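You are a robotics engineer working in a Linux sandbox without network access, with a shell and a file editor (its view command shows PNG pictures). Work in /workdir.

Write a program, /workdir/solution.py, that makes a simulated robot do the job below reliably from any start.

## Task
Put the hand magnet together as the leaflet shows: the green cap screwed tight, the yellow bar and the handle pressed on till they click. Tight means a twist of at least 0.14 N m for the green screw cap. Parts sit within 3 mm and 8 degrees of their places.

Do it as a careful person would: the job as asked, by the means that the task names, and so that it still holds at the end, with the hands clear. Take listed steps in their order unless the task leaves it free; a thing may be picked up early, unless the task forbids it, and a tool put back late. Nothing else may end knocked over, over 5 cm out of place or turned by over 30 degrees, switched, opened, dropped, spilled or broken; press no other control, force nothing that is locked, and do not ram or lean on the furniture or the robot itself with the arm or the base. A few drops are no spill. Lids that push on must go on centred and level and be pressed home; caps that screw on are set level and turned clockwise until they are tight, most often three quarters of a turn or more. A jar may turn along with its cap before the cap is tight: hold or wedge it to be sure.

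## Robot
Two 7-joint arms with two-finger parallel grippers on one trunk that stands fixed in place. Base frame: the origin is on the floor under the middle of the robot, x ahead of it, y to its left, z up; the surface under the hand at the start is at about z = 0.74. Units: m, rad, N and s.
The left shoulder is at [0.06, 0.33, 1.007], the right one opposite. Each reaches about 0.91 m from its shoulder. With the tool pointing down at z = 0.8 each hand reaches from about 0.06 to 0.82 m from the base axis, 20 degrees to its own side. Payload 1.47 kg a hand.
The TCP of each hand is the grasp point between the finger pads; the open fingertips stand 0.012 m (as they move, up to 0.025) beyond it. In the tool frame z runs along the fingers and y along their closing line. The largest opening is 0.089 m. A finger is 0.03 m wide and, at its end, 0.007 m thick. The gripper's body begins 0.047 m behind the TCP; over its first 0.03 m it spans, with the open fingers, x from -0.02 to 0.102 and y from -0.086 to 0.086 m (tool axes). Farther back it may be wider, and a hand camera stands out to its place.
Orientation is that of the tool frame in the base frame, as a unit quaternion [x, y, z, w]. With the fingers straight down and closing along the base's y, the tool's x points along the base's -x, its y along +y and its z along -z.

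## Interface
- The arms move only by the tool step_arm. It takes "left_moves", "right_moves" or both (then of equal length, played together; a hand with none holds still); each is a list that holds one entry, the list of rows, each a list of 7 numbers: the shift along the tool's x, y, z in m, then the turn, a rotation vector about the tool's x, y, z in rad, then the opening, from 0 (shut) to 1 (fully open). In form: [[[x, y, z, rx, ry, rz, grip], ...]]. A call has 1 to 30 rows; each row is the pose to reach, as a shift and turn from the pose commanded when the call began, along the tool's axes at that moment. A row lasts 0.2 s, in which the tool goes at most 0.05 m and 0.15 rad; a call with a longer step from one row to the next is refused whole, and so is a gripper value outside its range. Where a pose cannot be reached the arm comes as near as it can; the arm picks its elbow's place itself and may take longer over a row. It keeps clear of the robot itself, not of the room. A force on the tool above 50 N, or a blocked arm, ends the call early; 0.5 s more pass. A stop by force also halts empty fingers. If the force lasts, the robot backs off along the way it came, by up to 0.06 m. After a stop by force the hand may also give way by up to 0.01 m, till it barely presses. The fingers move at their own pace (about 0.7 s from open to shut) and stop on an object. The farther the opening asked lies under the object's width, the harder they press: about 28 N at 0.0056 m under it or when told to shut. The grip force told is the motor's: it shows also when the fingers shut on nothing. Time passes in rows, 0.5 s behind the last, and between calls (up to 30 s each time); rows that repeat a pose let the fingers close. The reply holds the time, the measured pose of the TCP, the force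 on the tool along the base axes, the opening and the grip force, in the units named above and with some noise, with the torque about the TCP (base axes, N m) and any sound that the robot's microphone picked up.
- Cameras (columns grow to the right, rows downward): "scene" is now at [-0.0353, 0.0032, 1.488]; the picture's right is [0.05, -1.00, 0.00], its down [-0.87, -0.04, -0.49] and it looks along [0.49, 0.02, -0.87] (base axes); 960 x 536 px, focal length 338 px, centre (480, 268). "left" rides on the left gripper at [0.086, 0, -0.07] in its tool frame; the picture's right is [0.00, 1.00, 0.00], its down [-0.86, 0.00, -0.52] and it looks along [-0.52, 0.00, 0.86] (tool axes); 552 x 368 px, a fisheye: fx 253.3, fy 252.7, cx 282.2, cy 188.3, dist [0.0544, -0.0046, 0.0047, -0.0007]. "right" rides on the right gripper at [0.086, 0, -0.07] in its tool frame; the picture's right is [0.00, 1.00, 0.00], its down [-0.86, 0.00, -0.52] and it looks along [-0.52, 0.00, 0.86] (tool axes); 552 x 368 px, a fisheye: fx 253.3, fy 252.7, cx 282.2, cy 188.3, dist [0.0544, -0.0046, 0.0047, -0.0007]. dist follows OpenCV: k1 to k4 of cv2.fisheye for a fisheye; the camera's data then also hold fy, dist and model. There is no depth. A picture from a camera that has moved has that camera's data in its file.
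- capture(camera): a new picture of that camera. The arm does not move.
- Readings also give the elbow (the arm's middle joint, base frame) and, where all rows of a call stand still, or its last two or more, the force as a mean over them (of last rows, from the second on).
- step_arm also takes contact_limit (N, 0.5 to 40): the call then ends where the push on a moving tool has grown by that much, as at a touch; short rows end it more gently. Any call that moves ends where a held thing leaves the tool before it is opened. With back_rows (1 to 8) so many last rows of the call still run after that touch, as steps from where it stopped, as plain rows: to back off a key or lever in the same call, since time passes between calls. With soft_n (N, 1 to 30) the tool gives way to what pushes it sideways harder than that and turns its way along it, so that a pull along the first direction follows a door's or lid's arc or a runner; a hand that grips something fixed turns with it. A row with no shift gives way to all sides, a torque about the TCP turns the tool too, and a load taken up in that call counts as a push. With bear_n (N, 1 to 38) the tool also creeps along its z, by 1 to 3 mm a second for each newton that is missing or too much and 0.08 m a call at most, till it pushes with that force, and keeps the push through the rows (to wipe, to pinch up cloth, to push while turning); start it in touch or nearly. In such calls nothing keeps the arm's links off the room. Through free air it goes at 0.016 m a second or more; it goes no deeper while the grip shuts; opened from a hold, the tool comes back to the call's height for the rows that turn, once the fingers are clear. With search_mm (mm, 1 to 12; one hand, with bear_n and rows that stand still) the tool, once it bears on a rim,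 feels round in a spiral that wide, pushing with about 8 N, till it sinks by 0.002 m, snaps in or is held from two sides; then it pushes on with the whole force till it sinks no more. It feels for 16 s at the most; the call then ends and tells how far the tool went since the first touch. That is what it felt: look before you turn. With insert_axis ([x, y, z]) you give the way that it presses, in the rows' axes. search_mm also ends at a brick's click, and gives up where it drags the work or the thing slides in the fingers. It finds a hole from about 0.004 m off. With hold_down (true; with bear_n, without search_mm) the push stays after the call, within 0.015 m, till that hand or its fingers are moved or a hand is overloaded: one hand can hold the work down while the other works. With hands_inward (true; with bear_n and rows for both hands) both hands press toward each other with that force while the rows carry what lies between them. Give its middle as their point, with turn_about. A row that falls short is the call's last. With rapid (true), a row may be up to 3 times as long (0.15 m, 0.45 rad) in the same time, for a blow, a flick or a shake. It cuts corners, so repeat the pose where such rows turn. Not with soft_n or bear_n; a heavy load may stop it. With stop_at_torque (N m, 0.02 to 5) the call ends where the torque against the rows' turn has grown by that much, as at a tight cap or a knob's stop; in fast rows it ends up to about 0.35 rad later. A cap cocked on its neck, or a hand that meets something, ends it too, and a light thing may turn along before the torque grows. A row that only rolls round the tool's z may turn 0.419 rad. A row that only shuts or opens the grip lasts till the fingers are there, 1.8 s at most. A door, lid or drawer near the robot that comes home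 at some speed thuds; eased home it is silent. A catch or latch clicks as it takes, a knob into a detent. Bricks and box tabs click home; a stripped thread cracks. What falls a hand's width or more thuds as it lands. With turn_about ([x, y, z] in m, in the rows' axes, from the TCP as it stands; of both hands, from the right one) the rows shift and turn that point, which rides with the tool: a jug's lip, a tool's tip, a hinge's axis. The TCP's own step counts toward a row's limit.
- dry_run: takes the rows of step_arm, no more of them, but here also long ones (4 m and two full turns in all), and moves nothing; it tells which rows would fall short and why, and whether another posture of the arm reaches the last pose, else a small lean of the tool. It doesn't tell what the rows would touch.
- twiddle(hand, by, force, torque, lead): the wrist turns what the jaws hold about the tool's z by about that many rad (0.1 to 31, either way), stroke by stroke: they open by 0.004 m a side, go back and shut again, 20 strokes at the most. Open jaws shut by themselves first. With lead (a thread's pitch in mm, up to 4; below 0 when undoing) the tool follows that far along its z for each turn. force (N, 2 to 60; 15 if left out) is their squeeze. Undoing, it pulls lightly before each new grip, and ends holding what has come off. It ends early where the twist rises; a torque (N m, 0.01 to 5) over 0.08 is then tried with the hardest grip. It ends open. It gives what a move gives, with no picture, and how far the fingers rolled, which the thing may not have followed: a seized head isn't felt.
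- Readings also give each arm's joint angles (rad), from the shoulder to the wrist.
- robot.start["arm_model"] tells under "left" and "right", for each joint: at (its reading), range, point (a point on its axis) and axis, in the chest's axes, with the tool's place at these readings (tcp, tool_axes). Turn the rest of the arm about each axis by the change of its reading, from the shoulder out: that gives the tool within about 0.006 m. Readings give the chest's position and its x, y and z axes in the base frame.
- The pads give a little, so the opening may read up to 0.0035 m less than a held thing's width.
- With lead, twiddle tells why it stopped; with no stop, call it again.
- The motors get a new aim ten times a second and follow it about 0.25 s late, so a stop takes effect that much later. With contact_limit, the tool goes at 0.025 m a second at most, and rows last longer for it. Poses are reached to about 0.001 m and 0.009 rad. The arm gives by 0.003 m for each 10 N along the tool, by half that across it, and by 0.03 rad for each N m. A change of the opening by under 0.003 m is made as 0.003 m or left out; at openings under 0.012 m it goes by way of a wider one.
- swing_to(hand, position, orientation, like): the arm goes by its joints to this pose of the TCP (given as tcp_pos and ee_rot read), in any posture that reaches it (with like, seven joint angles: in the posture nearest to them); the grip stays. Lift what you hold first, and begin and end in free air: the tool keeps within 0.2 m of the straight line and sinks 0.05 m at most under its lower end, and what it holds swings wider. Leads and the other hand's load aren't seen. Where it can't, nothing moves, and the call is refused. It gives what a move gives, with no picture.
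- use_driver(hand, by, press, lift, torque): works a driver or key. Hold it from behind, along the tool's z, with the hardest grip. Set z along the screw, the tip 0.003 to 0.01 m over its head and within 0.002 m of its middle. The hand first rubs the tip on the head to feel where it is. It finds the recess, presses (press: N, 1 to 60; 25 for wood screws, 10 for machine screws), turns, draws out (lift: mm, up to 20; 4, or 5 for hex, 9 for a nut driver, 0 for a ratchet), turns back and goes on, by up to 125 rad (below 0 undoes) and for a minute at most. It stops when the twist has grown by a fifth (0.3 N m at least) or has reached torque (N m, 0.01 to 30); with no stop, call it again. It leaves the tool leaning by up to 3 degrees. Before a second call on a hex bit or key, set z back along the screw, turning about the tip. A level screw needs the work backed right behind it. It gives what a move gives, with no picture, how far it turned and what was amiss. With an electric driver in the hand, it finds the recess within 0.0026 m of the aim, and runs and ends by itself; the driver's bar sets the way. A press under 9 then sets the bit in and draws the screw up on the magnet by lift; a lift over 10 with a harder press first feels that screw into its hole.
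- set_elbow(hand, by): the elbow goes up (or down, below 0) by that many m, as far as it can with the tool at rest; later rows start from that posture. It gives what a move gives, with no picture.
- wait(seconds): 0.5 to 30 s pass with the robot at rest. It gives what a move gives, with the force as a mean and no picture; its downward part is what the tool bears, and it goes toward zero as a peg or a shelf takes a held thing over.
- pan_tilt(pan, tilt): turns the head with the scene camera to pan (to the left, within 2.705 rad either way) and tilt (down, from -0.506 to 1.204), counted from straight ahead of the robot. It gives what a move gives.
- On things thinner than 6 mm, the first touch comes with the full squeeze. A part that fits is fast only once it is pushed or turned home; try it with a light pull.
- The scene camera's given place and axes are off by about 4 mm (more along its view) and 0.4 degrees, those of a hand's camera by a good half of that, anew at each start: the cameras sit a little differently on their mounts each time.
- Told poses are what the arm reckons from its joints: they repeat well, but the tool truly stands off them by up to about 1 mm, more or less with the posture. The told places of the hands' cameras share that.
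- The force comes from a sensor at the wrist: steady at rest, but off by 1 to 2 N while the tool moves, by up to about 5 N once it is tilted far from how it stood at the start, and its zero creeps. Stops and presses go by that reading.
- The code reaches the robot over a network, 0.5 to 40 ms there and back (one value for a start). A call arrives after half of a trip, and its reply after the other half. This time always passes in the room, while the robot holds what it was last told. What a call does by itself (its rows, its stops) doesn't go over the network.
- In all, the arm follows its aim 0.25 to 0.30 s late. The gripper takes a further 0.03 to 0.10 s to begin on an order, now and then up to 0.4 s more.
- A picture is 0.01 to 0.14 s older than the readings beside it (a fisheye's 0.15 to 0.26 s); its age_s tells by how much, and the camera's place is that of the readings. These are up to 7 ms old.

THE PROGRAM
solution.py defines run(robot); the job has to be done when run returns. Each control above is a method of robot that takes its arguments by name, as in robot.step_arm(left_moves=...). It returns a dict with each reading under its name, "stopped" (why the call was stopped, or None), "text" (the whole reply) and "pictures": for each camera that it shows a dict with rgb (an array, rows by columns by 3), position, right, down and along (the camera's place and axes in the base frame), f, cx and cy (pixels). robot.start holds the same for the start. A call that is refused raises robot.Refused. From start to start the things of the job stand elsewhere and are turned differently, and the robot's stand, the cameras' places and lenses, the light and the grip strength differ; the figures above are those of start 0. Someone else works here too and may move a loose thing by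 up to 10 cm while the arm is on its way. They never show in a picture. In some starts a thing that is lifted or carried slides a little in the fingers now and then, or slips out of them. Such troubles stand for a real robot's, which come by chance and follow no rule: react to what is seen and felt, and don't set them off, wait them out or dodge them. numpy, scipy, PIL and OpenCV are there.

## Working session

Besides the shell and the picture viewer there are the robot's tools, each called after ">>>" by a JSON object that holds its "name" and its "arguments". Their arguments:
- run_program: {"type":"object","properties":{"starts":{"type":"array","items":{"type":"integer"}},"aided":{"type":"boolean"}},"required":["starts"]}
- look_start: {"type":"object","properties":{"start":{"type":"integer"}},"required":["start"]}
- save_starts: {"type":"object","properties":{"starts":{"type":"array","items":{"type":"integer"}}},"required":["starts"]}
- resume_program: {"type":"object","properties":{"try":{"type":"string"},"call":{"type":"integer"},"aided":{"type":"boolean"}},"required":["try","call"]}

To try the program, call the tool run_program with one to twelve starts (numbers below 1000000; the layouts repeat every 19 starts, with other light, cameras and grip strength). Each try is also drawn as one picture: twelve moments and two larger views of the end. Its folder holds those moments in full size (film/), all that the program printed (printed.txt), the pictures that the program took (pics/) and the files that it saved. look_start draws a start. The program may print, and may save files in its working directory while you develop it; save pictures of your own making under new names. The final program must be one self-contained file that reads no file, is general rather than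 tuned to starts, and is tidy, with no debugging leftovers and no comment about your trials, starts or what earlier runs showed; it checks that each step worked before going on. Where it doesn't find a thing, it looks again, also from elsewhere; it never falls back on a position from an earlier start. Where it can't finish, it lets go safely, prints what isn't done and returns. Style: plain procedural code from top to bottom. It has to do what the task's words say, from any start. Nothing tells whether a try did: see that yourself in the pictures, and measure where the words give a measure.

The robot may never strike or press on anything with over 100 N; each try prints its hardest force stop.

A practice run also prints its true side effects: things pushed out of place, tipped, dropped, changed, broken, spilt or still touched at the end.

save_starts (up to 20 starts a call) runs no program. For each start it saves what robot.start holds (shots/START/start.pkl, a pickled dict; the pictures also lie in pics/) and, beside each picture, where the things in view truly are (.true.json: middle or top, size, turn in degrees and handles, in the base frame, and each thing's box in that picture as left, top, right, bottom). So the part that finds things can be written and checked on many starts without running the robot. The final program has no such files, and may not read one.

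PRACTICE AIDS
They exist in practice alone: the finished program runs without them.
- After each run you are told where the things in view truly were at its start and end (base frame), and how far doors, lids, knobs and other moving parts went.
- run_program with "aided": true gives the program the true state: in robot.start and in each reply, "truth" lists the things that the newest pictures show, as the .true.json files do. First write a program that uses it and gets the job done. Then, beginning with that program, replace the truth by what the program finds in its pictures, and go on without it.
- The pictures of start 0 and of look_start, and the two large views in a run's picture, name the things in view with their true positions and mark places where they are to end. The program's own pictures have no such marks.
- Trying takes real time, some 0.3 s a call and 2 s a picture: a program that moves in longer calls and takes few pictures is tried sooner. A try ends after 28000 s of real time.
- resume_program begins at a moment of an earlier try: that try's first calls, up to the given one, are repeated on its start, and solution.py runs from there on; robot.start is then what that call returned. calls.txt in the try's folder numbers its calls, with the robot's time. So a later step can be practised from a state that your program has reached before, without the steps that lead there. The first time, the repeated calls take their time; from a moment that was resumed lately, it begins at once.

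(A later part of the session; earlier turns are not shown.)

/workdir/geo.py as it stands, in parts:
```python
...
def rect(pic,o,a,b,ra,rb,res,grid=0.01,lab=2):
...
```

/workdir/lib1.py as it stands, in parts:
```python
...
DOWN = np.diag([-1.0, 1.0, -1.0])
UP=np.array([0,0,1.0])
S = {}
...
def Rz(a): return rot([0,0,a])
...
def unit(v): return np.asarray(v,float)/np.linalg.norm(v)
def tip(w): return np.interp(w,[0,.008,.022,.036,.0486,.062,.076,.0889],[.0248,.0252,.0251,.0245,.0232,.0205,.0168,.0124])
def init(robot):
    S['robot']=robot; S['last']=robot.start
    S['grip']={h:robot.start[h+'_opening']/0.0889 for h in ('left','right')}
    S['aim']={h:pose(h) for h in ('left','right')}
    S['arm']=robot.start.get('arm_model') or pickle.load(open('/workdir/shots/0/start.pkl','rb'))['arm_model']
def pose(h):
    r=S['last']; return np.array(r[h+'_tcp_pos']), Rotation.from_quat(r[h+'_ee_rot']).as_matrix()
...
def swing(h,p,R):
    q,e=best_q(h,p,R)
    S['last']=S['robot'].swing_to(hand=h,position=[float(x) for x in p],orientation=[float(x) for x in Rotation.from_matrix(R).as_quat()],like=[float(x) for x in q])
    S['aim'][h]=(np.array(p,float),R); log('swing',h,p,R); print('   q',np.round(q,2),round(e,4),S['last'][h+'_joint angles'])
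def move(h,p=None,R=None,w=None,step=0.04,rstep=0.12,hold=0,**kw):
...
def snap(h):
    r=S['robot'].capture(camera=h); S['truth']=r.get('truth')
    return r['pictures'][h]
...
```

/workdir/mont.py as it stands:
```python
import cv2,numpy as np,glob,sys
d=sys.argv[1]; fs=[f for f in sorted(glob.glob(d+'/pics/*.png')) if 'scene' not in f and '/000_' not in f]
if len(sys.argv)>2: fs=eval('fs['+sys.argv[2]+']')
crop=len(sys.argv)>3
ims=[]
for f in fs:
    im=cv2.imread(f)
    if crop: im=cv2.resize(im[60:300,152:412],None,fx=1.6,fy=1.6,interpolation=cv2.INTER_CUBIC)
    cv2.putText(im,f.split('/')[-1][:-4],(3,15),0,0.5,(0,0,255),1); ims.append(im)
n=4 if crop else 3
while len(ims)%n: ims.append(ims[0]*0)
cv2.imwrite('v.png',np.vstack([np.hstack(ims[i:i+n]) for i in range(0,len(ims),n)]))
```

```bash
cd /workdir; cut -c1-240 runs/008_start0/printed.txt | grep -E "^roll|TRUE|unload" | sed 's/TRUE //' | head -70
```

```text
unload right t 142.6 at [0.4398 0.08   0.8331]  F [-1.2, -0.2, 3.6] T [0.03, 0.04, 0.0] w 0.0528 27.3 []
roll right t 147.9 at [0.4402 0.0799 0.8341]  F [0.3, 0.0, 0.2] T [0.0, 0.03, -0.01] w 0.0661 0.1 []
roll right t 154.3 at [0.4398 0.0804 0.8307]  F [-10.6, -4.4, 28.4] T [-0.22, 0.34, 0.02] w 0.0528 28.0 []
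magnet can [0.441, 0.081, 0.782] -90.0 0 [0.751, 0.813]
green screw cap [0.441, 0.081, 0.814] -73.0 0 [0.806, 0.823]
roll right t 156.9 at [0.4399 0.0816 0.83  ]  F [-10.5, -4.2, 29.4] T [-0.35, 0.4, 0.01] w 0.0528 27.6 []
magnet can [0.441, 0.081, 0.782] -90.0 0 [0.751, 0.813]
green screw cap [0.441, 0.081, 0.814] -159.0 0 [0.806, 0.822]
roll right t 159.4 at [0.4409 0.0817 0.8294]  F [-7.9, -2.2, 30.1] T [-0.12, 0.31, 0.03] w 0.0528 27.6 []
magnet can [0.441, 0.081, 0.782] -91.0 0 [0.751, 0.813]
green screw cap [0.441, 0.081, 0.813] 115.0 0 [0.805, 0.821]
unload right t 161.6 at [0.4409 0.0816 0.8295]  F [-3.3, 0.4, 15.6] T [0.02, 0.09, 0.02] w 0.0528 28.1 []
roll right t 167.1 at [0.4389 0.0788 0.823 ]  F [-0.1, -0.1, 0.1] T [0.01, -0.03, 0.0] w 0.0661 0.1 []
roll right t 173.8 at [0.4403 0.0804 0.8293]  F [-11.7, -4.4, 28.7] T [-0.08, 0.29, 0.02] w 0.0528 27.7 []
magnet can [0.441, 0.081, 0.782] -91.0 0 [0.751, 0.813]
green screw cap [0.441, 0.081, 0.813] 29.0 0 [0.805, 0.821]
roll right t 176.4 at [0.4402 0.0814 0.8288]  F [-10.6, -2.2, 28.6] T [-0.32, 0.35, 0.02] w 0.0528 27.8 []
magnet can [0.441, 0.081, 0.782] -91.0 0 [0.751, 0.813]
green screw cap [0.441, 0.081, 0.812] -57.0 0 [0.804, 0.821]
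roll right t 179.0 at [0.4414 0.0816 0.8282]  F [-8.2, -2.2, 29.5] T [-0.05, 0.37, 0.02] w 0.0528 28.1 []
magnet can [0.441, 0.081, 0.782] -91.0 0 [0.751, 0.813]
green screw cap [0.441, 0.081, 0.812] -142.0 0 [0.804, 0.82]
unload right t 181.1 at [0.4413 0.0815 0.8283]  F [-2.6, 1.2, 14.9] T [0.08, 0.13, 0.02] w 0.0528 27.9 []
roll right t 186.4 at [0.4388 0.078  0.8218]  F [0.2, -0.2, -0.3] T [0.02, 0.02, -0.01] w 0.0661 0.0 []
roll right t 193.3 at [0.4404 0.0806 0.8277]  F [-12.7, -6.5, 30.2] T [-0.04, 0.34, 0.03] w 0.0528 27.9 []
magnet can [0.441, 0.081, 0.782] -91.0 0 [0.751, 0.813]
green screw cap [0.442, 0.081, 0.811] 132.0 0 [0.803, 0.82]
roll right t 195.8 at [0.4404 0.0817 0.8273]  F [-10.5, -2.4, 28.9] T [-0.37, 0.42, 0.02] w 0.0528 28.1 []
magnet can [0.442, 0.081, 0.782] -91.0 0 [0.751, 0.813]
green screw cap [0.442, 0.081, 0.811] 46.0 0 [0.803, 0.819]
roll right t 197.7 at [0.4407 0.0815 0.8273]  F [-0.6, -1.4, 1.2] T [-0.06, 0.11, -0.02] w 0.0528 28.4 ['stopped in row 5 (right hand): the torque grew by the amount asked; the commanded pose is now the measured one']
magnet can [0.441, 0.08, 0.782] -93.0 0 [0.751, 0.813]
green screw cap [0.441, 0.08, 0.811] 10.0 0 [0.803, 0.819]
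roll right t 198.6 at [0.4407 0.0827 0.8271]  F [-10.0, -6.6, 21.5] T [-0.22, 0.35, 0.27] w 0.0528 27.9 []
magnet can [0.441, 0.081, 0.782] -97.0 0 [0.751, 0.813]
green screw cap [0.441, 0.081, 0.811] 5.0 0 [0.803, 0.819]
roll right t 199.8 at [0.4406 0.0826 0.827 ]  F [-11.1, -7.0, 28.8] T [-0.24, 0.47, 0.31] w 0.0528 28.3 []
magnet can [0.441, 0.081, 0.782] -103.0 0 [0.751, 0.813]
green screw cap [0.441, 0.081, 0.811] -1.0 0 [0.803, 0.819]
roll right t 200.8 at [0.4408 0.0826 0.827 ]  F [-10.9, -8.0, 29.0] T [-0.28, 0.52, 0.34] w 0.0528 27.6 []
magnet can [0.441, 0.081, 0.782] -109.0 0 [0.751, 0.813]
green screw cap [0.441, 0.081, 0.811] -7.0 0 [0.803, 0.819]
roll right t 201.7 at [0.441  0.0827 0.827 ]  F [-11.8, -8.5, 30.9] T [-0.31, 0.47, 0.39] w 0.0528 27.7 []
magnet can [0.441, 0.081, 0.782] -114.0 1 [0.751, 0.813]
green screw cap [0.441, 0.082, 0.811] -12.0 0 [0.802, 0.819]
roll right t 202.7 at [0.4412 0.0826 0.827 ]  F [-11.0, -8.0, 29.4] T [-0.21, 0.44, 0.34] w 0.0528 27.9 []
magnet can [0.441, 0.081, 0.782] -120.0 1 [0.751, 0.813]
green screw cap [0.441, 0.081, 0.811] -18.0 0 [0.802, 0.819]
unload right t 204.8 at [0.4413 0.0826 0.8271]  F [-5.5, -3.1, 15.6] T [-0.08, 0.17, 0.07] w 0.0528 27.4 []
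magnet can [0.441, 0.081, 0.782] -121.0 0 [0.751, 0.813]
green screw cap [0.441, 0.081, 0.811] -19.0 0 [0.803, 0.819]
brass pull rod [0.442, 0.081, 0.807] 17.0 0 [0.755, 0.859]
```

```bash
cd /workdir
python3 -c "
from geo import *
V=pickle.load(open('runs/003_start0/views.pkl','rb'))
a=np.radians(-139); X=np.array([np.cos(a),np.sin(a),0]); t=np.radians(97); Z=np.sin(t)*np.array([np.sin(a),-np.cos(a),0])+np.cos(t)*np.array([0,0,1])
print(Z)
ims=[rect(V[i][2],[0.382,-0.213,0.764],X,Z,(-0.05,0.05),(-0.07,0.07),0.0002,0.005) for i in (13,14,15)]
a=np.radians(-170); X=np.array([np.cos(a),np.sin(a),0]); Z=np.array([np.sin(a),-np.cos(a),0])
b=[rect(V[i][2],[0.313,-0.111,0.757],X,Z,(-0.025,0.025),(-0.018,0.018),0.0001,0.005,1) for i in (7,8,9)]
cv2.imwrite('v.png',np.vstack([np.hstack([i[:,:500] for i in ims]),np.hstack([i[:,:500] for i in b])]))
"
```

```text
[-0.65116886  0.74908409 -0.12186934]
```

View /workdir/v.png

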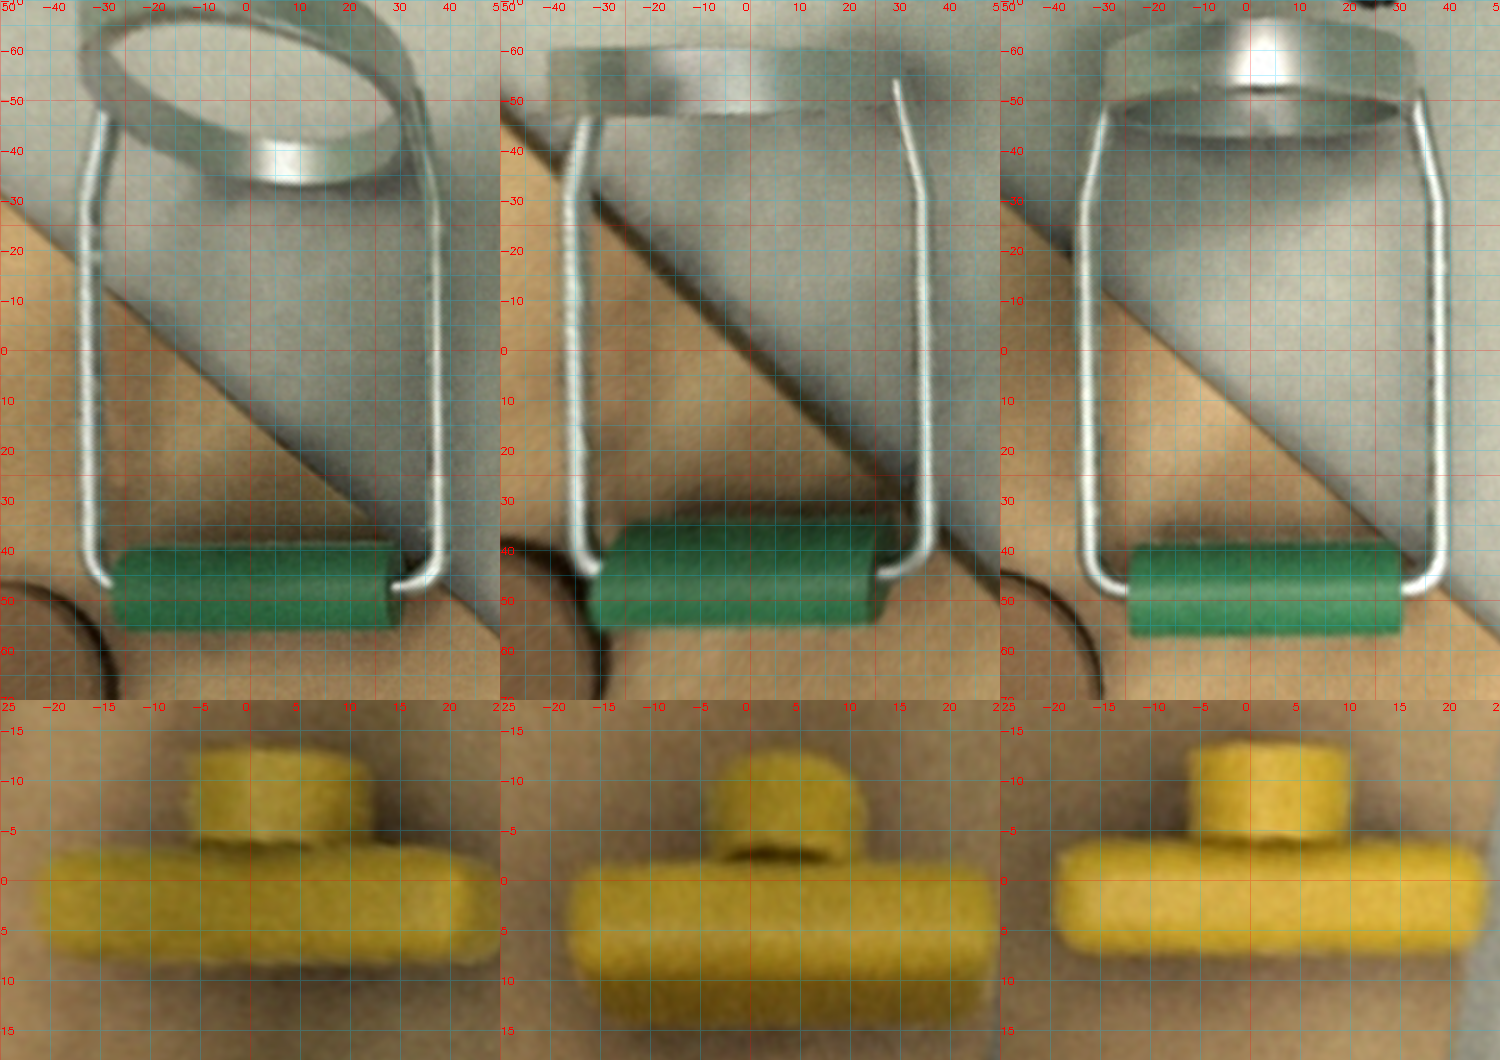

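```bash
cd /workdir
cat > main0.py <<'E'
def frame(X,Z):
    X=unit(X); Z=unit(Z-X*(X@Z)); return np.array([X,np.cross(Z,X),Z]).T
def run(robot):
    init(robot); h='right'
    def carry(name,o,Rp,gp,th,w,w0,target,z0,z1,force):
        # gp: point of the part (part frame) that gets the low finger corner
        down=-Rp[:,1]*np.sign(Rp[2,1]); hub=-Rp[:,2]
        z=np.cos(th)*down+np.sin(th)*hub; x=-np.sin(th)*down+np.cos(th)*hub
        R=frame(x,z); p=o+Rp@gp[0]+down*gp[1]-R@[-0.015,0,tip(w)]
        swing(h,p+[0,0,0.13],R); move(h,w=w0)
        move(h,p+[0,0,0.03]); snap(h); move(h,p,step=0.004,contact_limit=5); move(h,w=0,hold=2)
        p,R=pose(h); G=(Rp.T@(p-o),Rp.T@R); snap(h)
        move(h,[p[0],p[1],1.0],step=0.025); snap(h)
        for s in (1,-1):
            Rt=frame([0,s,0],UP)
            if (Rt@G[1])[0,2]>0: break
        R=Rt@G[1]; at=lambda z: np.array([*target,z])+Rt@G[0]
        swing(h,at(0.95),R); move(h,at(z0)); snap(h); truth([name,'rod','can'],h)
        move(h,at(z1),step=0.002,contact_limit=3); snap(h); truth([name,'rod'],h)
        ax=[float(v) for v in R.T@-UP]
        for f in force:
            r=move(h,bear_n=f,insert_axis=ax,search_mm=4,hold=4); truth([name,'rod','can'],h); print(r['text'].split('\n')[-3:], [k for k in r if not k.startswith(('left','right'))])
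            if 'click' in r['text']: break
        f=S['last'][h+'_force']
        r=move(h,pose(h)[0]+np.array(f)*0.0005,hold=1)
        move(h,w=w0,hold=2); p=pose(h)[0]; move(h,p+[-0.05,0,0.05]);snap(h); move(h,p+[-0.05,0,0.15])
        truth([name,'rod','can'],h)
    T=truth(['rod','bar','handle'],h)
    a=np.radians(-170); Rp=frame([np.cos(a),np.sin(a),0],np.array([np.sin(a),-np.cos(a),0]))
    carry('bar',np.array([0.314,-0.111,0.757])-0.01*Rp[:,2],Rp,([0,0,0.015],0.0065),0.785,0.042,0.058,[0.442,0.081],0.865,0.83,(10,20,36))
    a=np.radians(-139); Rp=frame([np.cos(a),np.sin(a),0],np.array([-0.651,0.749,-0.122]))
    carry('handle',np.array([0.383,-0.213,0.764])-0.057*Rp[:,2],Rp,([0,0,0.062],0.012),0.785,0.075,0.089,[0.441,0.081],0.88,0.79,(10,20,36))
E
cat lib1.py main0.py > solution.py; tail -2 runs/008_start0/calls.txt
```

```text
159 207.8 s step_arm
160 207.8 s capture
```

>>> {"name": "resume_program", "arguments": {"try": "008_start0", "call": 160, "aided": true}}

```text
start 0: the program ran to its end; ended at 368 s after 57 calls; force stops 0; side effects: none; picture: runs/009_start0/film.png
truly, at the start (base frame, m): brass pull rod middle [0.381, -0.059, 0.801], turned 48.0 degrees; ring magnet middle [0.27, 0.191, 0.746], turned -127.0 degrees; buffer ring middle [0.343, 0.323, 0.753], turned -99.0 degrees; return spring middle [0.397, 0.21, 0.765], turned -88.0 degrees; green screw cap middle [0.467, -0.111, 0.757], turned 12.0 degrees; yellow release bar middle [0.313, -0.111, 0.757], turned -170.0 degrees; bow handle middle [0.382, -0.213, 0.764], turned -139.0 degrees; magnet can middle [0.44, 0.08, 0.782], turned -90.0 degrees; magnet work board middle [0.41, 0.08, 0.754], turned -90.0 degrees; bright steel tab middle [0.575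, -0.381, 0.764], turned -90.0 degrees; black plastic sleeve middle [0.575, -0.417, 0.761], turned -90.0 degrees; black plastic sleeve middle [0.625, -0.399, 0.761], turned -90.0 degrees; rusty reject tab middle [0.575, -0.453, 0.764], turned -90.0 degrees; bright steel tab middle [0.625, -0.435, 0.764], turned -90.0 degrees; hand magnet leaflet middle [0.712, 0.159, 0.873], turned -100.0 degrees
truly, at the end (base frame, m): brass pull rod middle [0.447, 0.078, 0.81], turned 26.0 degrees; green screw cap middle [0.447, 0.079, 0.814], turned -16.0 degrees; yellow release bar middle [0.455, 0.079, 0.864], turned 89.0 degrees; bow handle middle [0.454, 0.079, 0.865], turned 63.0 degrees; magnet can middle [0.443, 0.078, 0.785], turned -118.0 degrees; magnet work board middle [0.411, 0.078, 0.754], turned -90.0 degrees; hand magnet leaflet middle [0.712, 0.159, 0.873], turned -100.0 degrees
k', 'the right tool went since the first touch', 'chest position', 'chest axes', 'head pan, tilt', 'truth', 'pictures']
move right t 343.6 at [0.4261 0.0773 0.8688] err [-2.  -1.9  0.1] [ 0.01  -0.009 -0.03 ] F [2.8, 3.2, 9.9] T [0.37, -0.21, 0.1] w 0.0745 28.3 ['the right tool went since the first touch: [-0.0023, -0.0018, 0.0002]']
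TRUE bow handle [0.438, 0.077, 0.864] 88.0 2 [0.805, 0.923]
TRUE brass pull rod [0.44, 0.079, 0.808] 43.0 2 [0.755, 0.861]
TRUE magnet can [0.44, 0.079, 0.783] -102.0 2 [0.75, 0.815]
['chest position: [-0.0, 0.0002, 1.007]', 'chest axes: [[1.0, 0.0, 0.0001], [0.0, 1.0, -0.0001], [-0.0001, 0.0001, 1.0]]', 'head pan, tilt: [0.049, 1.056]'] ['stopped', 'text', 'clock', 'the right tool went since the first touch', 'chest position', 'chest axes', 'head pan, tilt', 'truth', 'pictures']
move right t 363.0 at [0.4202 0.0803 0.796 ] err [ -5.9   3.  -72.8] [-0.017  0.032  0.017] F [-0.6, -1.8, 1.9] T [0.13, -0.1, 0.13] w 0.0471 22.9 ['the right tool went since the first touch: [-0.0056, 0.0029, -0.0729]', 'heard: snap', 'stopped in row 5 (right hand): it sank and bears again, or is held from two sides; the commanded pose is now the measured one']
TRUE bow handle [0.455, 0.08, 0.864] 63.0 8 [0.801, 0.927]
TRUE brass pull rod [0.448, 0.079, 0.809] 26.0 8 [0.755, 0.864]
TRUE magnet can [0.444, 0.079, 0.785] -118.0 8 [0.75, 0.82]
['head pan, tilt: [0.049, 1.056]', 'heard: snap', 'stopped in row 5 (right hand): it sank and bears again, or is held from two sides; the commanded pose is now the measured one'] ['stopped', 'text', 'clock', 'the right tool went since the first touch', 'chest position', 'chest axes', 'head pan, tilt', 'heard', 'stopped in row 5 (right hand)', 'truth', 'pictures']
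move right t 364.5 at [0.4201 0.0795 0.7964] err [ 0.2  0.1 -0.6] [-0.003  0.     0.001] F [-1.1, -2.0, -2.6] T [0.03, -0.18, 0.05] w 0.046 25.4 []
move right t 366.1 at [0.4207 0.0801 0.7968] err [ 0.8  0.7 -0.2] [ 0.     0.002 -0.   ] F [-0.2, -0.5, 0.2] T [0.08, -0.05, 0.06] w 0.0889 0.0 []
move right t 367.2 at [0.3711 0.0805 0.8469] err [0.4 0.4 0.1] [ 0.     0.002 -0.   ] F [0.1, -0.4, 0.2] T [0.08, -0.01, 0.06] w 0.0889 0.1 []
move right t 368.3 at [0.3714 0.08   0.9462] err [ 0.7 -0.1 -0.6] [0.001 0.004 0.003] F [0.2, -0.2, -0.1] T [0.05, -0.04, 0.02] w 0.0889 0.0 []
TRUE bow handle [0.454, 0.079, 0.865] 63.0 7 [0.802, 0.927]
TRUE brass pull rod [0.447, 0.078, 0.81] 26.0 7 [0.755, 0.865]
TRUE magnet can [0.443, 0.078, 0.785] -118.0 7 [0.75, 0.82]
```

```bash
cd /workdir; cut -c1-420 runs/009_start0/printed.txt | sed 's/TRUE //;s/the commanded pose.*//' | grep -v "chest"; python3 mont.py runs/009_start0 : c
```

```text
brass pull rod [0.442, 0.081, 0.807] 17.0 0 [0.755, 0.859]
yellow release bar [0.314, -0.111, 0.757] -170.0 90 [0.749, 0.765]
bow handle [0.383, -0.213, 0.764] -139.0 97 [0.727, 0.802]
swing right t 211.1 at [ 0.3123 -0.1001  0.9077] err [ 0.3 -0.2 -0.3] [-0.    -0.001  0.005] F [-0.4, 0.3, 0.0] T [-0.02, -0.12, 0.08] w 0.0661 0.1 []
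   q [ 0.98  0.12  0.09  2.15 -0.47  1.54  2.65] 0.0 [0.951, 0.122, 0.117, 2.15, -0.475, 1.538, 2.648]
move right t 212.1 at [ 0.3123 -0.1001  0.9077] err [ 0.3 -0.2 -0.3] [-0.    -0.001  0.005] F [-0.3, 0.4, 0.1] T [-0.03, -0.11, 0.07] w 0.0581 0.0 []
move right t 213.2 at [ 0.3125 -0.0994  0.8078] err [ 0.5  0.5 -0.2] [-0.002 -0.001  0.002] F [-0.5, 0.3, -0.1] T [-0.01, -0.13, 0.09] w 0.0581 0.1 []
move right t 215.4 at [ 0.3123 -0.1001  0.7779] err [ 0.3 -0.2 -0.1] [ 0.    -0.001  0.004] F [-0.6, 0.5, 0.0] T [-0.04, -0.14, 0.1] w 0.0581 0.0 []
move right t 217.3 at [ 0.3124 -0.1     0.778 ] err [ 0.4 -0.1  0. ] [-0.    -0.001  0.005] F [-0.7, 0.3, 0.0] T [-0.06, -0.15, 0.11] w 0.0422 27.8 []
move right t 219.7 at [ 0.3119 -0.1     1.0006] err [-0.5  0.   0.6] [-0.001  0.001  0.001] F [-0.9, -0.2, -0.8] T [-0.04, -0.18, 0.13] w 0.0422 28.0 []
swing right t 225.1 at [0.4211 0.0798 0.971 ] err [ 0.1 -0.9 -0.1] [-0.003 -0.001 -0.001] F [0.1, -0.4, 0.0] T [0.08, -0.06, 0.06] w 0.0422 27.5 []
   q [ 0.93  0.05  0.12  2.15 -1.05  0.8  -1.38] 0.0 [0.899, 0.056, 0.148, 2.152, -1.047, 0.799, -1.382]
move right t 226.3 at [0.4211 0.0805 0.8861] err [ 0.1 -0.2 -0. ] [-0.001 -0.001  0.   ] F [-0.4, -0.5, 0.4] T [0.09, -0.05, 0.08] w 0.0422 27.9 []
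yellow release bar [0.443, 0.08, 0.876] 90.0 0 [0.866, 0.886]
brass pull rod [0.442, 0.081, 0.807] 17.0 0 [0.755, 0.859]
magnet can [0.441, 0.081, 0.782] -121.0 0 [0.751, 0.813]
move right t 228.4 at [0.4209 0.0812 0.8769] err [-0.1  0.5 25.8] [ 0.003 -0.003  0.002] F [-0.5, 0.3, 1.0] T [0.07, -0.07, 0.05] w 0.0422 27.7 ["stopped in row 8 (right hand): the force on the tool changed by as much as was asked; 
yellow release bar [0.443, 0.08, 0.867] 90.0 0 [0.857, 0.877]
brass pull rod [0.442, 0.081, 0.807] 17.0 0 [0.755, 0.859]
move right t 246.2 at [0.4207 0.0801 0.8711] err [-0.2 -1.1 -5.8] [ 0.003 -0.004  0.023] F [-1.5, -0.5, 8.9] T [0.12, -0.14, 0.1] w 0.0422 27.8 ['the right tool went since the first touch: [0.0001, -0.0014, -0.0001]']
yellow release bar [0.443, 0.08, 0.861] 91.0 0 [0.851, 0.871]
brass pull rod [0.442, 0.08, 0.807] 22.0 0 [0.755, 0.859]
magnet can [0.441, 0.08, 0.782] -118.0 0 [0.751, 0.813]
move right t 262.9 at [0.4209 0.0797 0.8711] err [ 0.2 -0.4  0. ] [-0.001  0.002  0.039] F [-0.9, -1.0, 8.2] T [0.01, -0.15, 0.01] w 0.0422 28.0 ['the right tool went since the first touch: [0.0001, -0.0004, 0.0]']
yellow release bar [0.443, 0.081, 0.861] 94.0 0 [0.851, 0.871]
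brass pull rod [0.442, 0.081, 0.807] 28.0 0 [0.755, 0.859]
magnet can [0.441, 0.08, 0.782] -114.0 0 [0.751, 0.813]
move right t 279.7 at [0.4209 0.0792 0.8712] err [ 0.  -0.5  0.1] [-0.003 -0.001  0.053] F [-0.9, -1.3, 8.2] T [0.09, -0.15, 0.08] w 0.0422 27.6 ['the right tool went since the first touch: [0.0001, -0.0008, 0.0]']
yellow release bar [0.443, 0.081, 0.861] 97.0 0 [0.851, 0.871]
brass pull rod [0.442, 0.081, 0.807] 34.0 0 [0.755, 0.859]
magnet can [0.442, 0.081, 0.782] -111.0 0 [0.751, 0.813]
move right t 280.6 at [0.4206 0.0785 0.8714] err [ 0.1 -0.1 -3.9] [-0.     0.003 -0.   ] F [0.3, 0.2, 3.7] T [0.12, -0.09, 0.08] w 0.0422 28.1 []
move right t 282.0 at [0.4197 0.0778 0.8701] err [-0.7 -0.8 -5.2] [-0.002  0.002  0.01 ] F [0.0, -0.2, 0.5] T [0.06, -0.01, 0.05] w 0.0581 0.0 []
move right t 283.1 at [0.3697 0.0769 0.9147] err [-0.  -0.9 -5.4] [-0.004  0.002  0.009] F [0.0, -0.5, 0.0] T [0.1, -0.05, 0.07] w 0.0581 0.1 []
move right t 284.3 at [0.3697 0.0771 1.0152] err [-0.  -0.7 -4.9] [-0.003  0.004  0.007] F [-0.4, 0.0, 0.2] T [0.03, -0.08, 0.01] w 0.0581 0.1 []
yellow release bar [0.442, 0.08, 0.861] 97.0 0 [0.851, 0.871]
brass pull rod [0.442, 0.081, 0.807] 34.0 0 [0.755, 0.859]
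magnet can [0.442, 0.081, 0.782] -111.0 0 [0.751, 0.813]
swing right t 289.4 at [ 0.3782 -0.2073  0.9043] err [ 0.3 -0.1  0.5] [-0.001  0.004 -0.   ] F [0.0, 0.2, 0.4] T [0.04, -0.07, 0.03] w 0.0581 0.1 []
   q [ 0.75 -0.23  0.13  2.65 -0.97  1.16  2.35] 0.0 [0.721, -0.227, 0.157, 2.642, -0.967, 1.161, 2.339]
move right t 290.5 at [ 0.3781 -0.2072  0.9039] err [ 0.2 -0.   0.1] [-0.002  0.001 -0.001] F [-0.3, 0.0, 0.0] T [0.03, -0.12, 0.07] w 0.0889 0.0 []
move right t 291.7 at [ 0.3777 -0.2071  0.8036] err [-0.2  0.1 -0.2] [-0.002 -0.001 -0.004] F [-0.1, 0.0, -0.3] T [-0.01, -0.12, 0.06] w 0.0889 0.1 []
move right t 293.8 at [ 0.3781 -0.2074  0.7739] err [ 0.2 -0.2  0.1] [-0.001  0.002 -0.002] F [-0.6, 0.0, 0.2] T [0.04, -0.13, 0.11] w 0.0889 0.0 []
move right t 295.2 at [ 0.378  -0.2073  0.7741] err [ 0.1 -0.1  0.3] [-0.001  0.002 -0.002] F [-0.3, -0.1, -0.1] T [0.03, -0.12, 0.09] w 0.0745 28.2 []
move right t 297.7 at [ 0.3774 -0.2073  0.9997] err [-0.6  0.  -0.3] [-0.001  0.002 -0.002] F [-0.3, -0.1, -0.6] T [0.01, -0.13, 0.09] w 0.0745 27.9 []
swing right t 302.8 at [0.4299 0.0806 1.0135] err [-0.2 -0.4  0.2] [0.005 0.    0.002] F [0.0, -0.6, 0.0] T [0.09, -0.04, 0.08] w 0.0745 27.8 []
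   q [ 0.91  0.01  0.12  2.1  -0.97  0.83 -1.5 ] 0.0 [0.915, 0.007, 0.117, 2.101, -0.963, 0.826, -1.503]
move right t 303.8 at [0.4304 0.0811 0.9436] err [0.3 0.1 0.3] [0.002 0.    0.001] F [0.1, -0.8, 0.1] T [0.11, 0.01, 0.1] w 0.0745 28.4 []
bow handle [0.442, 0.08, 0.938] 90.0 1 [0.88, 0.996]
brass pull rod [0.442, 0.081, 0.807] 34.0 0 [0.755, 0.859]
magnet can [0.442, 0.081, 0.782] -111.0 0 [0.751, 0.813]
move right t 309.7 at [0.4301 0.0811 0.8694] err [ 0.   0.1 16.1] [-0.002  0.    -0.001] F [-0.2, -0.5, 0.6] T [0.05, -0.09, 0.08] w 0.0745 27.8 ["stopped in row 27 (right hand): the force on the tool changed by as much as was asked; 
bow handle [0.442, 0.081, 0.863] 90.0 1 [0.806, 0.921]
brass pull rod [0.442, 0.081, 0.807] 34.0 0 [0.755, 0.859]
move right t 326.9 at [0.4281 0.0792 0.8687] err [-2.  -1.9 -0.7] [ 0.009 -0.006 -0.007] F [0.0, 0.2, 7.6] T [0.02, -0.01, 0.06] w 0.0745 28.3 ['the right tool went since the first touch: [-0.002, -0.0022, 0.0]']
bow handle [0.44, 0.079, 0.863] 90.0 1 [0.805, 0.922]
brass pull rod [0.442, 0.08, 0.807] 39.0 1 [0.755, 0.859]
magnet can [0.441, 0.08, 0.782] -106.0 1 [0.751, 0.813]
move right t 343.6 at [0.4261 0.0773 0.8688] err [-2.  -1.9  0.1] [ 0.01  -0.009 -0.03 ] F [2.8, 3.2, 9.9] T [0.37, -0.21, 0.1] w 0.0745 28.3 ['the right tool went since the first touch: [-0.0023, -0.0018, 0.0002]']
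bow handle [0.438, 0.077, 0.864] 88.0 2 [0.805, 0.923]
brass pull rod [0.44, 0.079, 0.808] 43.0 2 [0.755, 0.861]
magnet can [0.44, 0.079, 0.783] -102.0 2 [0.75, 0.815]
move right t 363.0 at [0.4202 0.0803 0.796 ] err [ -5.9   3.  -72.8] [-0.017  0.032  0.017] F [-0.6, -1.8, 1.9] T [0.13, -0.1, 0.13] w 0.0471 22.9 ['the right tool went since the first touch: [-0.0056, 0.0029, -0.0729]', 'heard: snap', 'stopped in row 5 (right hand): it sank and bears again, or is held from two sides; 
bow handle [0.455, 0.08, 0.864] 63.0 8 [0.801, 0.927]
brass pull rod [0.448, 0.079, 0.809] 26.0 8 [0.755, 0.864]
magnet can [0.444, 0.079, 0.785] -118.0 8 [0.75, 0.82]
['head pan, tilt: [0.049, 1.056]', 'heard: snap', 'stopped in row 5 (right hand): it sank and bears again, or is held from two sides; 
move right t 364.5 at [0.4201 0.0795 0.7964] err [ 0.2  0.1 -0.6] [-0.003  0.     0.001] F [-1.1, -2.0, -2.6] T [0.03, -0.18, 0.05] w 0.046 25.4 []
move right t 366.1 at [0.4207 0.0801 0.7968] err [ 0.8  0.7 -0.2] [ 0.     0.002 -0.   ] F [-0.2, -0.5, 0.2] T [0.08, -0.05, 0.06] w 0.0889 0.0 []
move right t 367.2 at [0.3711 0.0805 0.8469] err [0.4 0.4 0.1] [ 0.     0.002 -0.   ] F [0.1, -0.4, 0.2] T [0.08, -0.01, 0.06] w 0.0889 0.1 []
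move right t 368.3 at [0.3714 0.08   0.9462] err [ 0.7 -0.1 -0.6] [0.001 0.004 0.003] F [0.2, -0.2, -0.1] T [0.05, -0.04, 0.02] w 0.0889 0.0 []
bow handle [0.454, 0.079, 0.865] 63.0 7 [0.802, 0.927]
brass pull rod [0.447, 0.078, 0.81] 26.0 7 [0.755, 0.865]
magnet can [0.443, 0.078, 0.785] -118.0 7 [0.75, 0.82]
```

```bash
cd /workdir
python3 - <<'E'
s=open('main0.py').read()
a=s.index("        for f in force:"); b=s.index("        f=S['last'][h+'_force']")
s=s[:a]+"        r=move(h,bear_n=5,insert_axis=ax,hold=8); truth([name,'rod','can'],h); r=move(h,bear_n=1,insert_axis=ax,hold=8)\n"+s[b:]
s=s.replace("        truth([name,'rod','can'],h)\n    T=","""        T=truth([name,'rod','can'],h)
        t=[v for k,v in T.items() if name in k][0]; c=np.array([*t['centre'][:2],t['foot_top_z'][1]+0.025]); R=Rz(-1.57)@DOWN
        swing(h,c+[0,0,0.06],R); move(h,w=0,hold=2); move(h,c+[0,0,0.008]); move(h,c-[0,0,0.02],step=0.002,contact_limit=2)
        for f in (5,10,15,20,25,30,38):
            r=move(h,bear_n=f,hold=5); truth([name,'can'],h)
        r=move(h,bear_n=1,hold=8); move(h,c+[0,0,0.06]); truth([name,'rod','can'],h)
    T=""")
open('main0.py','w').write(s)
E
cat lib1.py main0.py > solution.py
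```

```text
(no output)
```

>>> {"name": "resume_program", "arguments": {"try": "008_start0", "call": 160, "aided": true}}

```text
start 0: the program ran to its end; ended at 316 s after 93 calls; force stops 0; side effects: none; picture: runs/010_start0/film.png
truly, at the start (base frame, m): brass pull rod middle [0.381, -0.059, 0.801], turned 48.0 degrees; ring magnet middle [0.27, 0.191, 0.746], turned -127.0 degrees; buffer ring middle [0.343, 0.323, 0.753], turned -99.0 degrees; return spring middle [0.397, 0.21, 0.765], turned -88.0 degrees; green screw cap middle [0.467, -0.111, 0.757], turned 12.0 degrees; yellow release bar middle [0.313, -0.111, 0.757], turned -170.0 degrees; bow handle middle [0.382, -0.213, 0.764], turned -139.0 degrees; magnet can middle [0.44, 0.08, 0.782], turned -90.0 degrees; magnet work board middle [0.41, 0.08, 0.754], turned -90.0 degrees; bright steel tab middle [0.575, -0.381, 0.764], turned -90.0 degrees; black plastic sleeve middle [0.575, -0.417, 0.761], turned -90.0 degrees; black plastic sleeve middle [0.625, -0.399, 0.761], turned -90.0 degrees; rusty reject tab middle [0.575, -0.453, 0.764], turned -90.0 degrees; bright steel tab middle [0.625, -0.435, 0.764], turned -90.0 degrees; hand magnet leaflet middle [0.712, 0.159, 0.873], turned -100.0 degrees
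truly, at the end (base frame, m): brass pull rod middle [0.442, 0.082, 0.807], turned 18.0 degrees; green screw cap middle [0.441, 0.081, 0.811], turned -18.0 degrees; yellow release bar middle [0.442, 0.082, 0.86], turned 91.0 degrees; bow handle middle [0.441, 0.081, 0.862], turned 95.0 degrees; magnet can middle [0.441, 0.081, 0.782], turned -120.0 degrees; magnet work board middle [0.411, 0.081, 0.754], turned -90.0 degrees; hand magnet leaflet middle [0.712, 0.159, 0.873], turned -100.0 degrees
opped in row 7 (right hand): the force on the tool changed by as much as was asked; the commanded pose now lies on the row's line, as far along as the tool got"]
move right t 301.6 at [0.4414 0.0815 0.9443] err [ 0.   0.1 -0.2] [ 0.003 -0.003  0.   ] F [0.4, -0.1, 4.7] T [0.02, 0.08, 0.0] w 0.0 21.6 []
TRUE bow handle [0.441, 0.081, 0.863] 95.0 0 [0.806, 0.92]
TRUE magnet can [0.441, 0.081, 0.782] -120.0 0 [0.751, 0.813]
move right t 303.4 at [0.4425 0.0824 0.944 ] err [ 1.1  0.9 -0.3] [ 0.001 -0.004  0.   ] F [-0.4, -0.9, 10.8] T [-0.05, 0.07, 0.0] w 0.0 21.9 []
TRUE bow handle [0.442, 0.082, 0.863] 95.0 1 [0.806, 0.921]
TRUE magnet can [0.441, 0.081, 0.782] -120.0 0 [0.751, 0.813]
move right t 305.2 at [0.4427 0.0825 0.9438] err [ 0.2  0.1 -0.2] [ 0.001 -0.004  0.   ] F [-0.5, -1.0, 14.3] T [-0.1, 0.03, 0.0] w 0.0 21.9 []
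TRUE bow handle [0.442, 0.082, 0.863] 95.0 1 [0.805, 0.92]
TRUE magnet can [0.441, 0.081, 0.782] -120.0 0 [0.751, 0.813]
move right t 306.9 at [0.4429 0.0828 0.943 ] err [ 0.2  0.3 -0.8] [-0.    -0.003 -0.   ] F [-1.3, -2.9, 19.5] T [-0.13, 0.04, -0.01] w 0.0 22.4 ['heard: snap']
TRUE bow handle [0.443, 0.082, 0.862] 95.0 1 [0.804, 0.92]
TRUE magnet can [0.442, 0.081, 0.782] -120.0 1 [0.751, 0.813]
move right t 308.7 at [0.4437 0.0833 0.9433] err [0.8 0.5 0.3] [-0.    -0.003 -0.   ] F [-2.3, -4.2, 25.4] T [-0.23, 0.03, -0.01] w 0.0 22.2 []
TRUE bow handle [0.443, 0.083, 0.862] 95.0 1 [0.804, 0.92]
TRUE magnet can [0.442, 0.082, 0.782] -120.0 1 [0.751, 0.814]
move right t 310.5 at [0.4442 0.0836 0.9433] err [0.5 0.3 0. ] [ 0.001 -0.004  0.   ] F [-2.5, -4.4, 28.9] T [-0.3, 0.05, 0.0] w 0.0 21.8 []
TRUE bow handle [0.443, 0.083, 0.862] 95.0 1 [0.804, 0.92]
TRUE magnet can [0.442, 0.082, 0.782] -120.0 1 [0.751, 0.814]
move right t 312.2 at [0.4454 0.0846 0.9434] err [1.2 1.  0.1] [-0.001 -0.004 -0.   ] F [-3.5, -5.9, 38.6] T [-0.56, 0.03, 0.01] w 0.0 22.1 []
TRUE bow handle [0.444, 0.084, 0.862] 95.0 2 [0.804, 0.921]
TRUE magnet can [0.442, 0.082, 0.782] -120.0 2 [0.75, 0.814]
move right t 314.6 at [0.4414 0.0814 0.9432] err [-4.  -3.2 -0.2] [-0.007  0.024 -0.   ] F [0.4, 0.3, 1.1] T [-0.06, 0.06, 0.0] w 0.0 19.0 []
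move right t 315.5 at [0.4404 0.08   1.0049] err [-0.6 -1.  -0.1] [ 0.001  0.001 -0.   ] F [0.3, -0.4, -0.2] T [0.05, 0.04, 0.0] w 0.0 19.1 []
TRUE bow handle [0.441, 0.081, 0.862] 95.0 0 [0.805, 0.919]
TRUE brass pull rod [0.442, 0.082, 0.807] 18.0 0 [0.755, 0.859]
TRUE magnet can [0.441, 0.081, 0.782] -120.0 0 [0.751, 0.813]
```

```bash
cd /workdir; cut -c1-300 runs/010_start0/printed.txt | sed 's/TRUE //;s/the commanded pose.*//;s/err \[[^]]*\] \[[^]]*\]//;s/T \[[^]]*\]//' | grep -vE "chest|   q|rod|swing" | tail -n +11; python3 mont.py runs/010_start0 '2:7]+fs[17:23' c
```

```text
move right t 228.2 at [0.4213 0.0813 0.8774]  F [-0.3, 0.1, 0.1]  w 0.0422 27.9 ["stopped in row 7 (right hand): the force on the tool changed by as much as was asked; 
yellow release bar [0.443, 0.081, 0.867] 90.0 0 [0.857, 0.877]
move right t 230.6 at [0.4215 0.0826 0.8767]  F [-1.1, -0.4, 4.2]  w 0.0422 26.8 []
yellow release bar [0.443, 0.082, 0.866] 90.0 0 [0.856, 0.877]
magnet can [0.441, 0.081, 0.782] -121.0 0 [0.751, 0.813]
move right t 232.9 at [0.4212 0.0814 0.8754]  F [-0.2, 0.1, 0.6]  w 0.0422 27.4 []
move right t 233.9 at [0.4212 0.0814 0.8754]  F [-0.2, 0.1, 0.4]  w 0.0422 27.7 []
move right t 235.2 at [0.4211 0.0814 0.8763]  F [0.0, -0.1, 0.3]  w 0.0581 0.0 []
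move right t 236.3 at [0.3713 0.0808 0.9266]  F [0.0, -0.2, 0.5]  w 0.0581 0.0 []
move right t 237.5 at [0.3711 0.0808 1.0264]  F [0.1, -0.5, -0.1]  w 0.0581 0.0 []
yellow release bar [0.442, 0.081, 0.861] 90.0 0 [0.851, 0.871]
magnet can [0.441, 0.081, 0.782] -120.0 0 [0.751, 0.813]
move right t 240.8 at [0.4423 0.081  0.9558]  F [0.4, 0.0, 0.8]  w 0.0 22.3 []
move right t 241.8 at [0.4423 0.0814 0.9043]  F [0.1, -0.1, 0.4]  w 0.0 22.7 []
move right t 243.7 at [0.4425 0.0815 0.8955]  F [0.2, -0.1, 0.7]  w 0.0 22.5 ["stopped in row 7 (right hand): the force on the tool changed by as much as was asked; 
move right t 245.4 at [0.4426 0.0819 0.8953]  F [-0.2, -0.8, 5.1]  w 0.0 22.0 []
yellow release bar [0.443, 0.082, 0.861] 90.0 0 [0.851, 0.871]
magnet can [0.442, 0.081, 0.782] -120.0 0 [0.751, 0.813]
move right t 247.2 at [0.4427 0.082  0.8952]  F [-0.9, -1.1, 10.3]  w 0.0 22.0 []
yellow release bar [0.443, 0.082, 0.861] 90.0 0 [0.851, 0.871]
magnet can [0.442, 0.081, 0.782] -120.0 0 [0.751, 0.813]
move right t 249.0 at [0.4432 0.0823 0.8952]  F [-2.2, -2.5, 15.0]  w 0.0 21.6 []
yellow release bar [0.443, 0.083, 0.861] 90.0 1 [0.851, 0.871]
magnet can [0.442, 0.081, 0.782] -120.0 0 [0.751, 0.813]
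move right t 250.7 at [0.4435 0.0826 0.8951]  F [-3.1, -3.8, 20.4]  w 0.0 22.1 []
yellow release bar [0.444, 0.083, 0.861] 90.0 1 [0.851, 0.871]
magnet can [0.442, 0.081, 0.782] -120.0 1 [0.751, 0.813]
move right t 252.5 at [0.4445 0.0835 0.8949]  F [-4.2, -5.1, 25.8]  w 0.0 22.3 []
yellow release bar [0.444, 0.084, 0.861] 90.0 2 [0.85, 0.871]
magnet can [0.442, 0.081, 0.782] -120.0 1 [0.751, 0.814]
move right t 254.2 at [0.4445 0.0837 0.8944]  F [-4.4, -6.3, 30.5]  w 0.0 21.8 ['heard: snap']
yellow release bar [0.444, 0.084, 0.86] 90.0 2 [0.85, 0.871]
magnet can [0.442, 0.082, 0.782] -120.0 2 [0.751, 0.814]
move right t 256.0 at [0.4454 0.0841 0.8944]  F [-5.4, -7.7, 37.1]  w 0.0 22.0 []
yellow release bar [0.445, 0.084, 0.86] 90.0 3 [0.85, 0.871]
magnet can [0.442, 0.082, 0.783] -120.0 2 [0.75, 0.815]
move right t 258.4 at [0.4419 0.0814 0.8943]  F [0.4, 0.0, 0.4]  w 0.0 22.7 []
move right t 259.3 at [0.4418 0.0807 0.9556]  F [-0.1, 0.3, -0.2]  w 0.0 22.4 []
yellow release bar [0.441, 0.082, 0.86] 90.0 0 [0.85, 0.87]
magnet can [0.441, 0.081, 0.782] -120.0 0 [0.751, 0.813]
move right t 264.9 at [ 0.3779 -0.2074  0.9035]  F [-0.3, 0.1, 0.1]  w 0.0889 0.1 []
move right t 266.1 at [ 0.3775 -0.2068  0.8033]  F [-0.2, 0.0, -0.3]  w 0.0889 0.1 []
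move right t 268.2 at [ 0.3783 -0.2069  0.7739]  F [-0.4, 0.0, -0.2]  w 0.0889 0.1 []
move right t 270.3 at [ 0.3782 -0.2068  0.7742]  F [-0.7, -0.1, 0.5]  w 0.0745 28.0 []
move right t 272.9 at [ 0.3781 -0.2072  1.0002]  F [-0.6, -0.1, -1.1]  w 0.0745 27.8 []
move right t 278.9 at [0.4294 0.0808 0.9435]  F [0.3, -0.7, -0.4]  w 0.0741 26.7 []
bow handle [0.443, 0.08, 0.937] 95.0 1 [0.88, 0.995]
magnet can [0.441, 0.081, 0.782] -120.0 0 [0.751, 0.813]
move right t 284.1 at [0.4307 0.0806 0.8813]  F [-0.3, -0.3, -0.1]  w 0.0741 27.4 ["stopped in row 23 (right hand): the force on the tool changed by as much as was asked; 
bow handle [0.444, 0.08, 0.875] 95.0 3 [0.816, 0.934]
move right t 286.5 at [0.4307 0.081  0.8698]  F [-0.1, -0.1, 4.4]  w 0.0741 27.3 []
bow handle [0.445, 0.08, 0.864] 95.0 2 [0.805, 0.922]
magnet can [0.442, 0.081, 0.782] -120.0 1 [0.751, 0.814]
move right t 288.8 at [0.4296 0.0809 0.8705]  F [-0.1, 0.3, 0.2]  w 0.0741 27.3 []
move right t 289.8 at [0.4296 0.0808 0.8705]  F [0.0, 0.1, 0.1]  w 0.0741 26.5 []
move right t 291.1 at [0.4296 0.0808 0.8705]  F [0.0, -0.5, 0.5]  w 0.0889 0.0 []
move right t 292.2 at [0.3792 0.0807 0.9199]  F [0.2, 0.0, 0.9]  w 0.0889 0.0 []
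move right t 293.4 at [0.3794 0.08   1.0205]  F [-0.1, -0.7, 0.7]  w 0.0889 0.1 []
bow handle [0.441, 0.081, 0.863] 95.0 0 [0.806, 0.92]
magnet can [0.441, 0.081, 0.782] -120.0 0 [0.751, 0.813]
move right t 296.9 at [0.4408 0.0812 1.0048]  F [0.1, 0.1, 0.4]  w 0.0 19.0 []
move right t 297.9 at [0.4411 0.0813 0.9532]  F [0.2, -0.2, 0.4]  w 0.0 19.2 []
move right t 299.9 at [0.4414 0.0814 0.9445]  F [0.2, -0.2, 1.2]  w 0.0 19.6 ["stopped in row 7 (right hand): the force on the tool changed by as much as was asked; 
move right t 301.6 at [0.4414 0.0815 0.9443]  F [0.4, -0.1, 4.7]  w 0.0 21.6 []
bow handle [0.441, 0.081, 0.863] 95.0 0 [0.806, 0.92]
magnet can [0.441, 0.081, 0.782] -120.0 0 [0.751, 0.813]
move right t 303.4 at [0.4425 0.0824 0.944 ]  F [-0.4, -0.9, 10.8]  w 0.0 21.9 []
bow handle [0.442, 0.082, 0.863] 95.0 1 [0.806, 0.921]
magnet can [0.441, 0.081, 0.782] -120.0 0 [0.751, 0.813]
move right t 305.2 at [0.4427 0.0825 0.9438]  F [-0.5, -1.0, 14.3]  w 0.0 21.9 []
bow handle [0.442, 0.082, 0.863] 95.0 1 [0.805, 0.92]
magnet can [0.441, 0.081, 0.782] -120.0 0 [0.751, 0.813]
move right t 306.9 at [0.4429 0.0828 0.943 ]  F [-1.3, -2.9, 19.5]  w 0.0 22.4 ['heard: snap']
bow handle [0.443, 0.082, 0.862] 95.0 1 [0.804, 0.92]
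magnet can [0.442, 0.081, 0.782] -120.0 1 [0.751, 0.813]
move right t 308.7 at [0.4437 0.0833 0.9433]  F [-2.3, -4.2, 25.4]  w 0.0 22.2 []
bow handle [0.443, 0.083, 0.862] 95.0 1 [0.804, 0.92]
magnet can [0.442, 0.082, 0.782] -120.0 1 [0.751, 0.814]
move right t 310.5 at [0.4442 0.0836 0.9433]  F [-2.5, -4.4, 28.9]  w 0.0 21.8 []
bow handle [0.443, 0.083, 0.862] 95.0 1 [0.804, 0.92]
magnet can [0.442, 0.082, 0.782] -120.0 1 [0.751, 0.814]
move right t 312.2 at [0.4454 0.0846 0.9434]  F [-3.5, -5.9, 38.6]  w 0.0 22.1 []
bow handle [0.444, 0.084, 0.862] 95.0 2 [0.804, 0.921]
magnet can [0.442, 0.082, 0.782] -120.0 2 [0.75, 0.814]
move right t 314.6 at [0.4414 0.0814 0.9432]  F [0.4, 0.3, 1.1]  w 0.0 19.0 []
move right t 315.5 at [0.4404 0.08   1.0049]  F [0.3, -0.4, -0.2]  w 0.0 19.1 []
bow handle [0.441, 0.081, 0.862] 95.0 0 [0.805, 0.919]
magnet can [0.441, 0.081, 0.782] -120.0 0 [0.751, 0.813]
```

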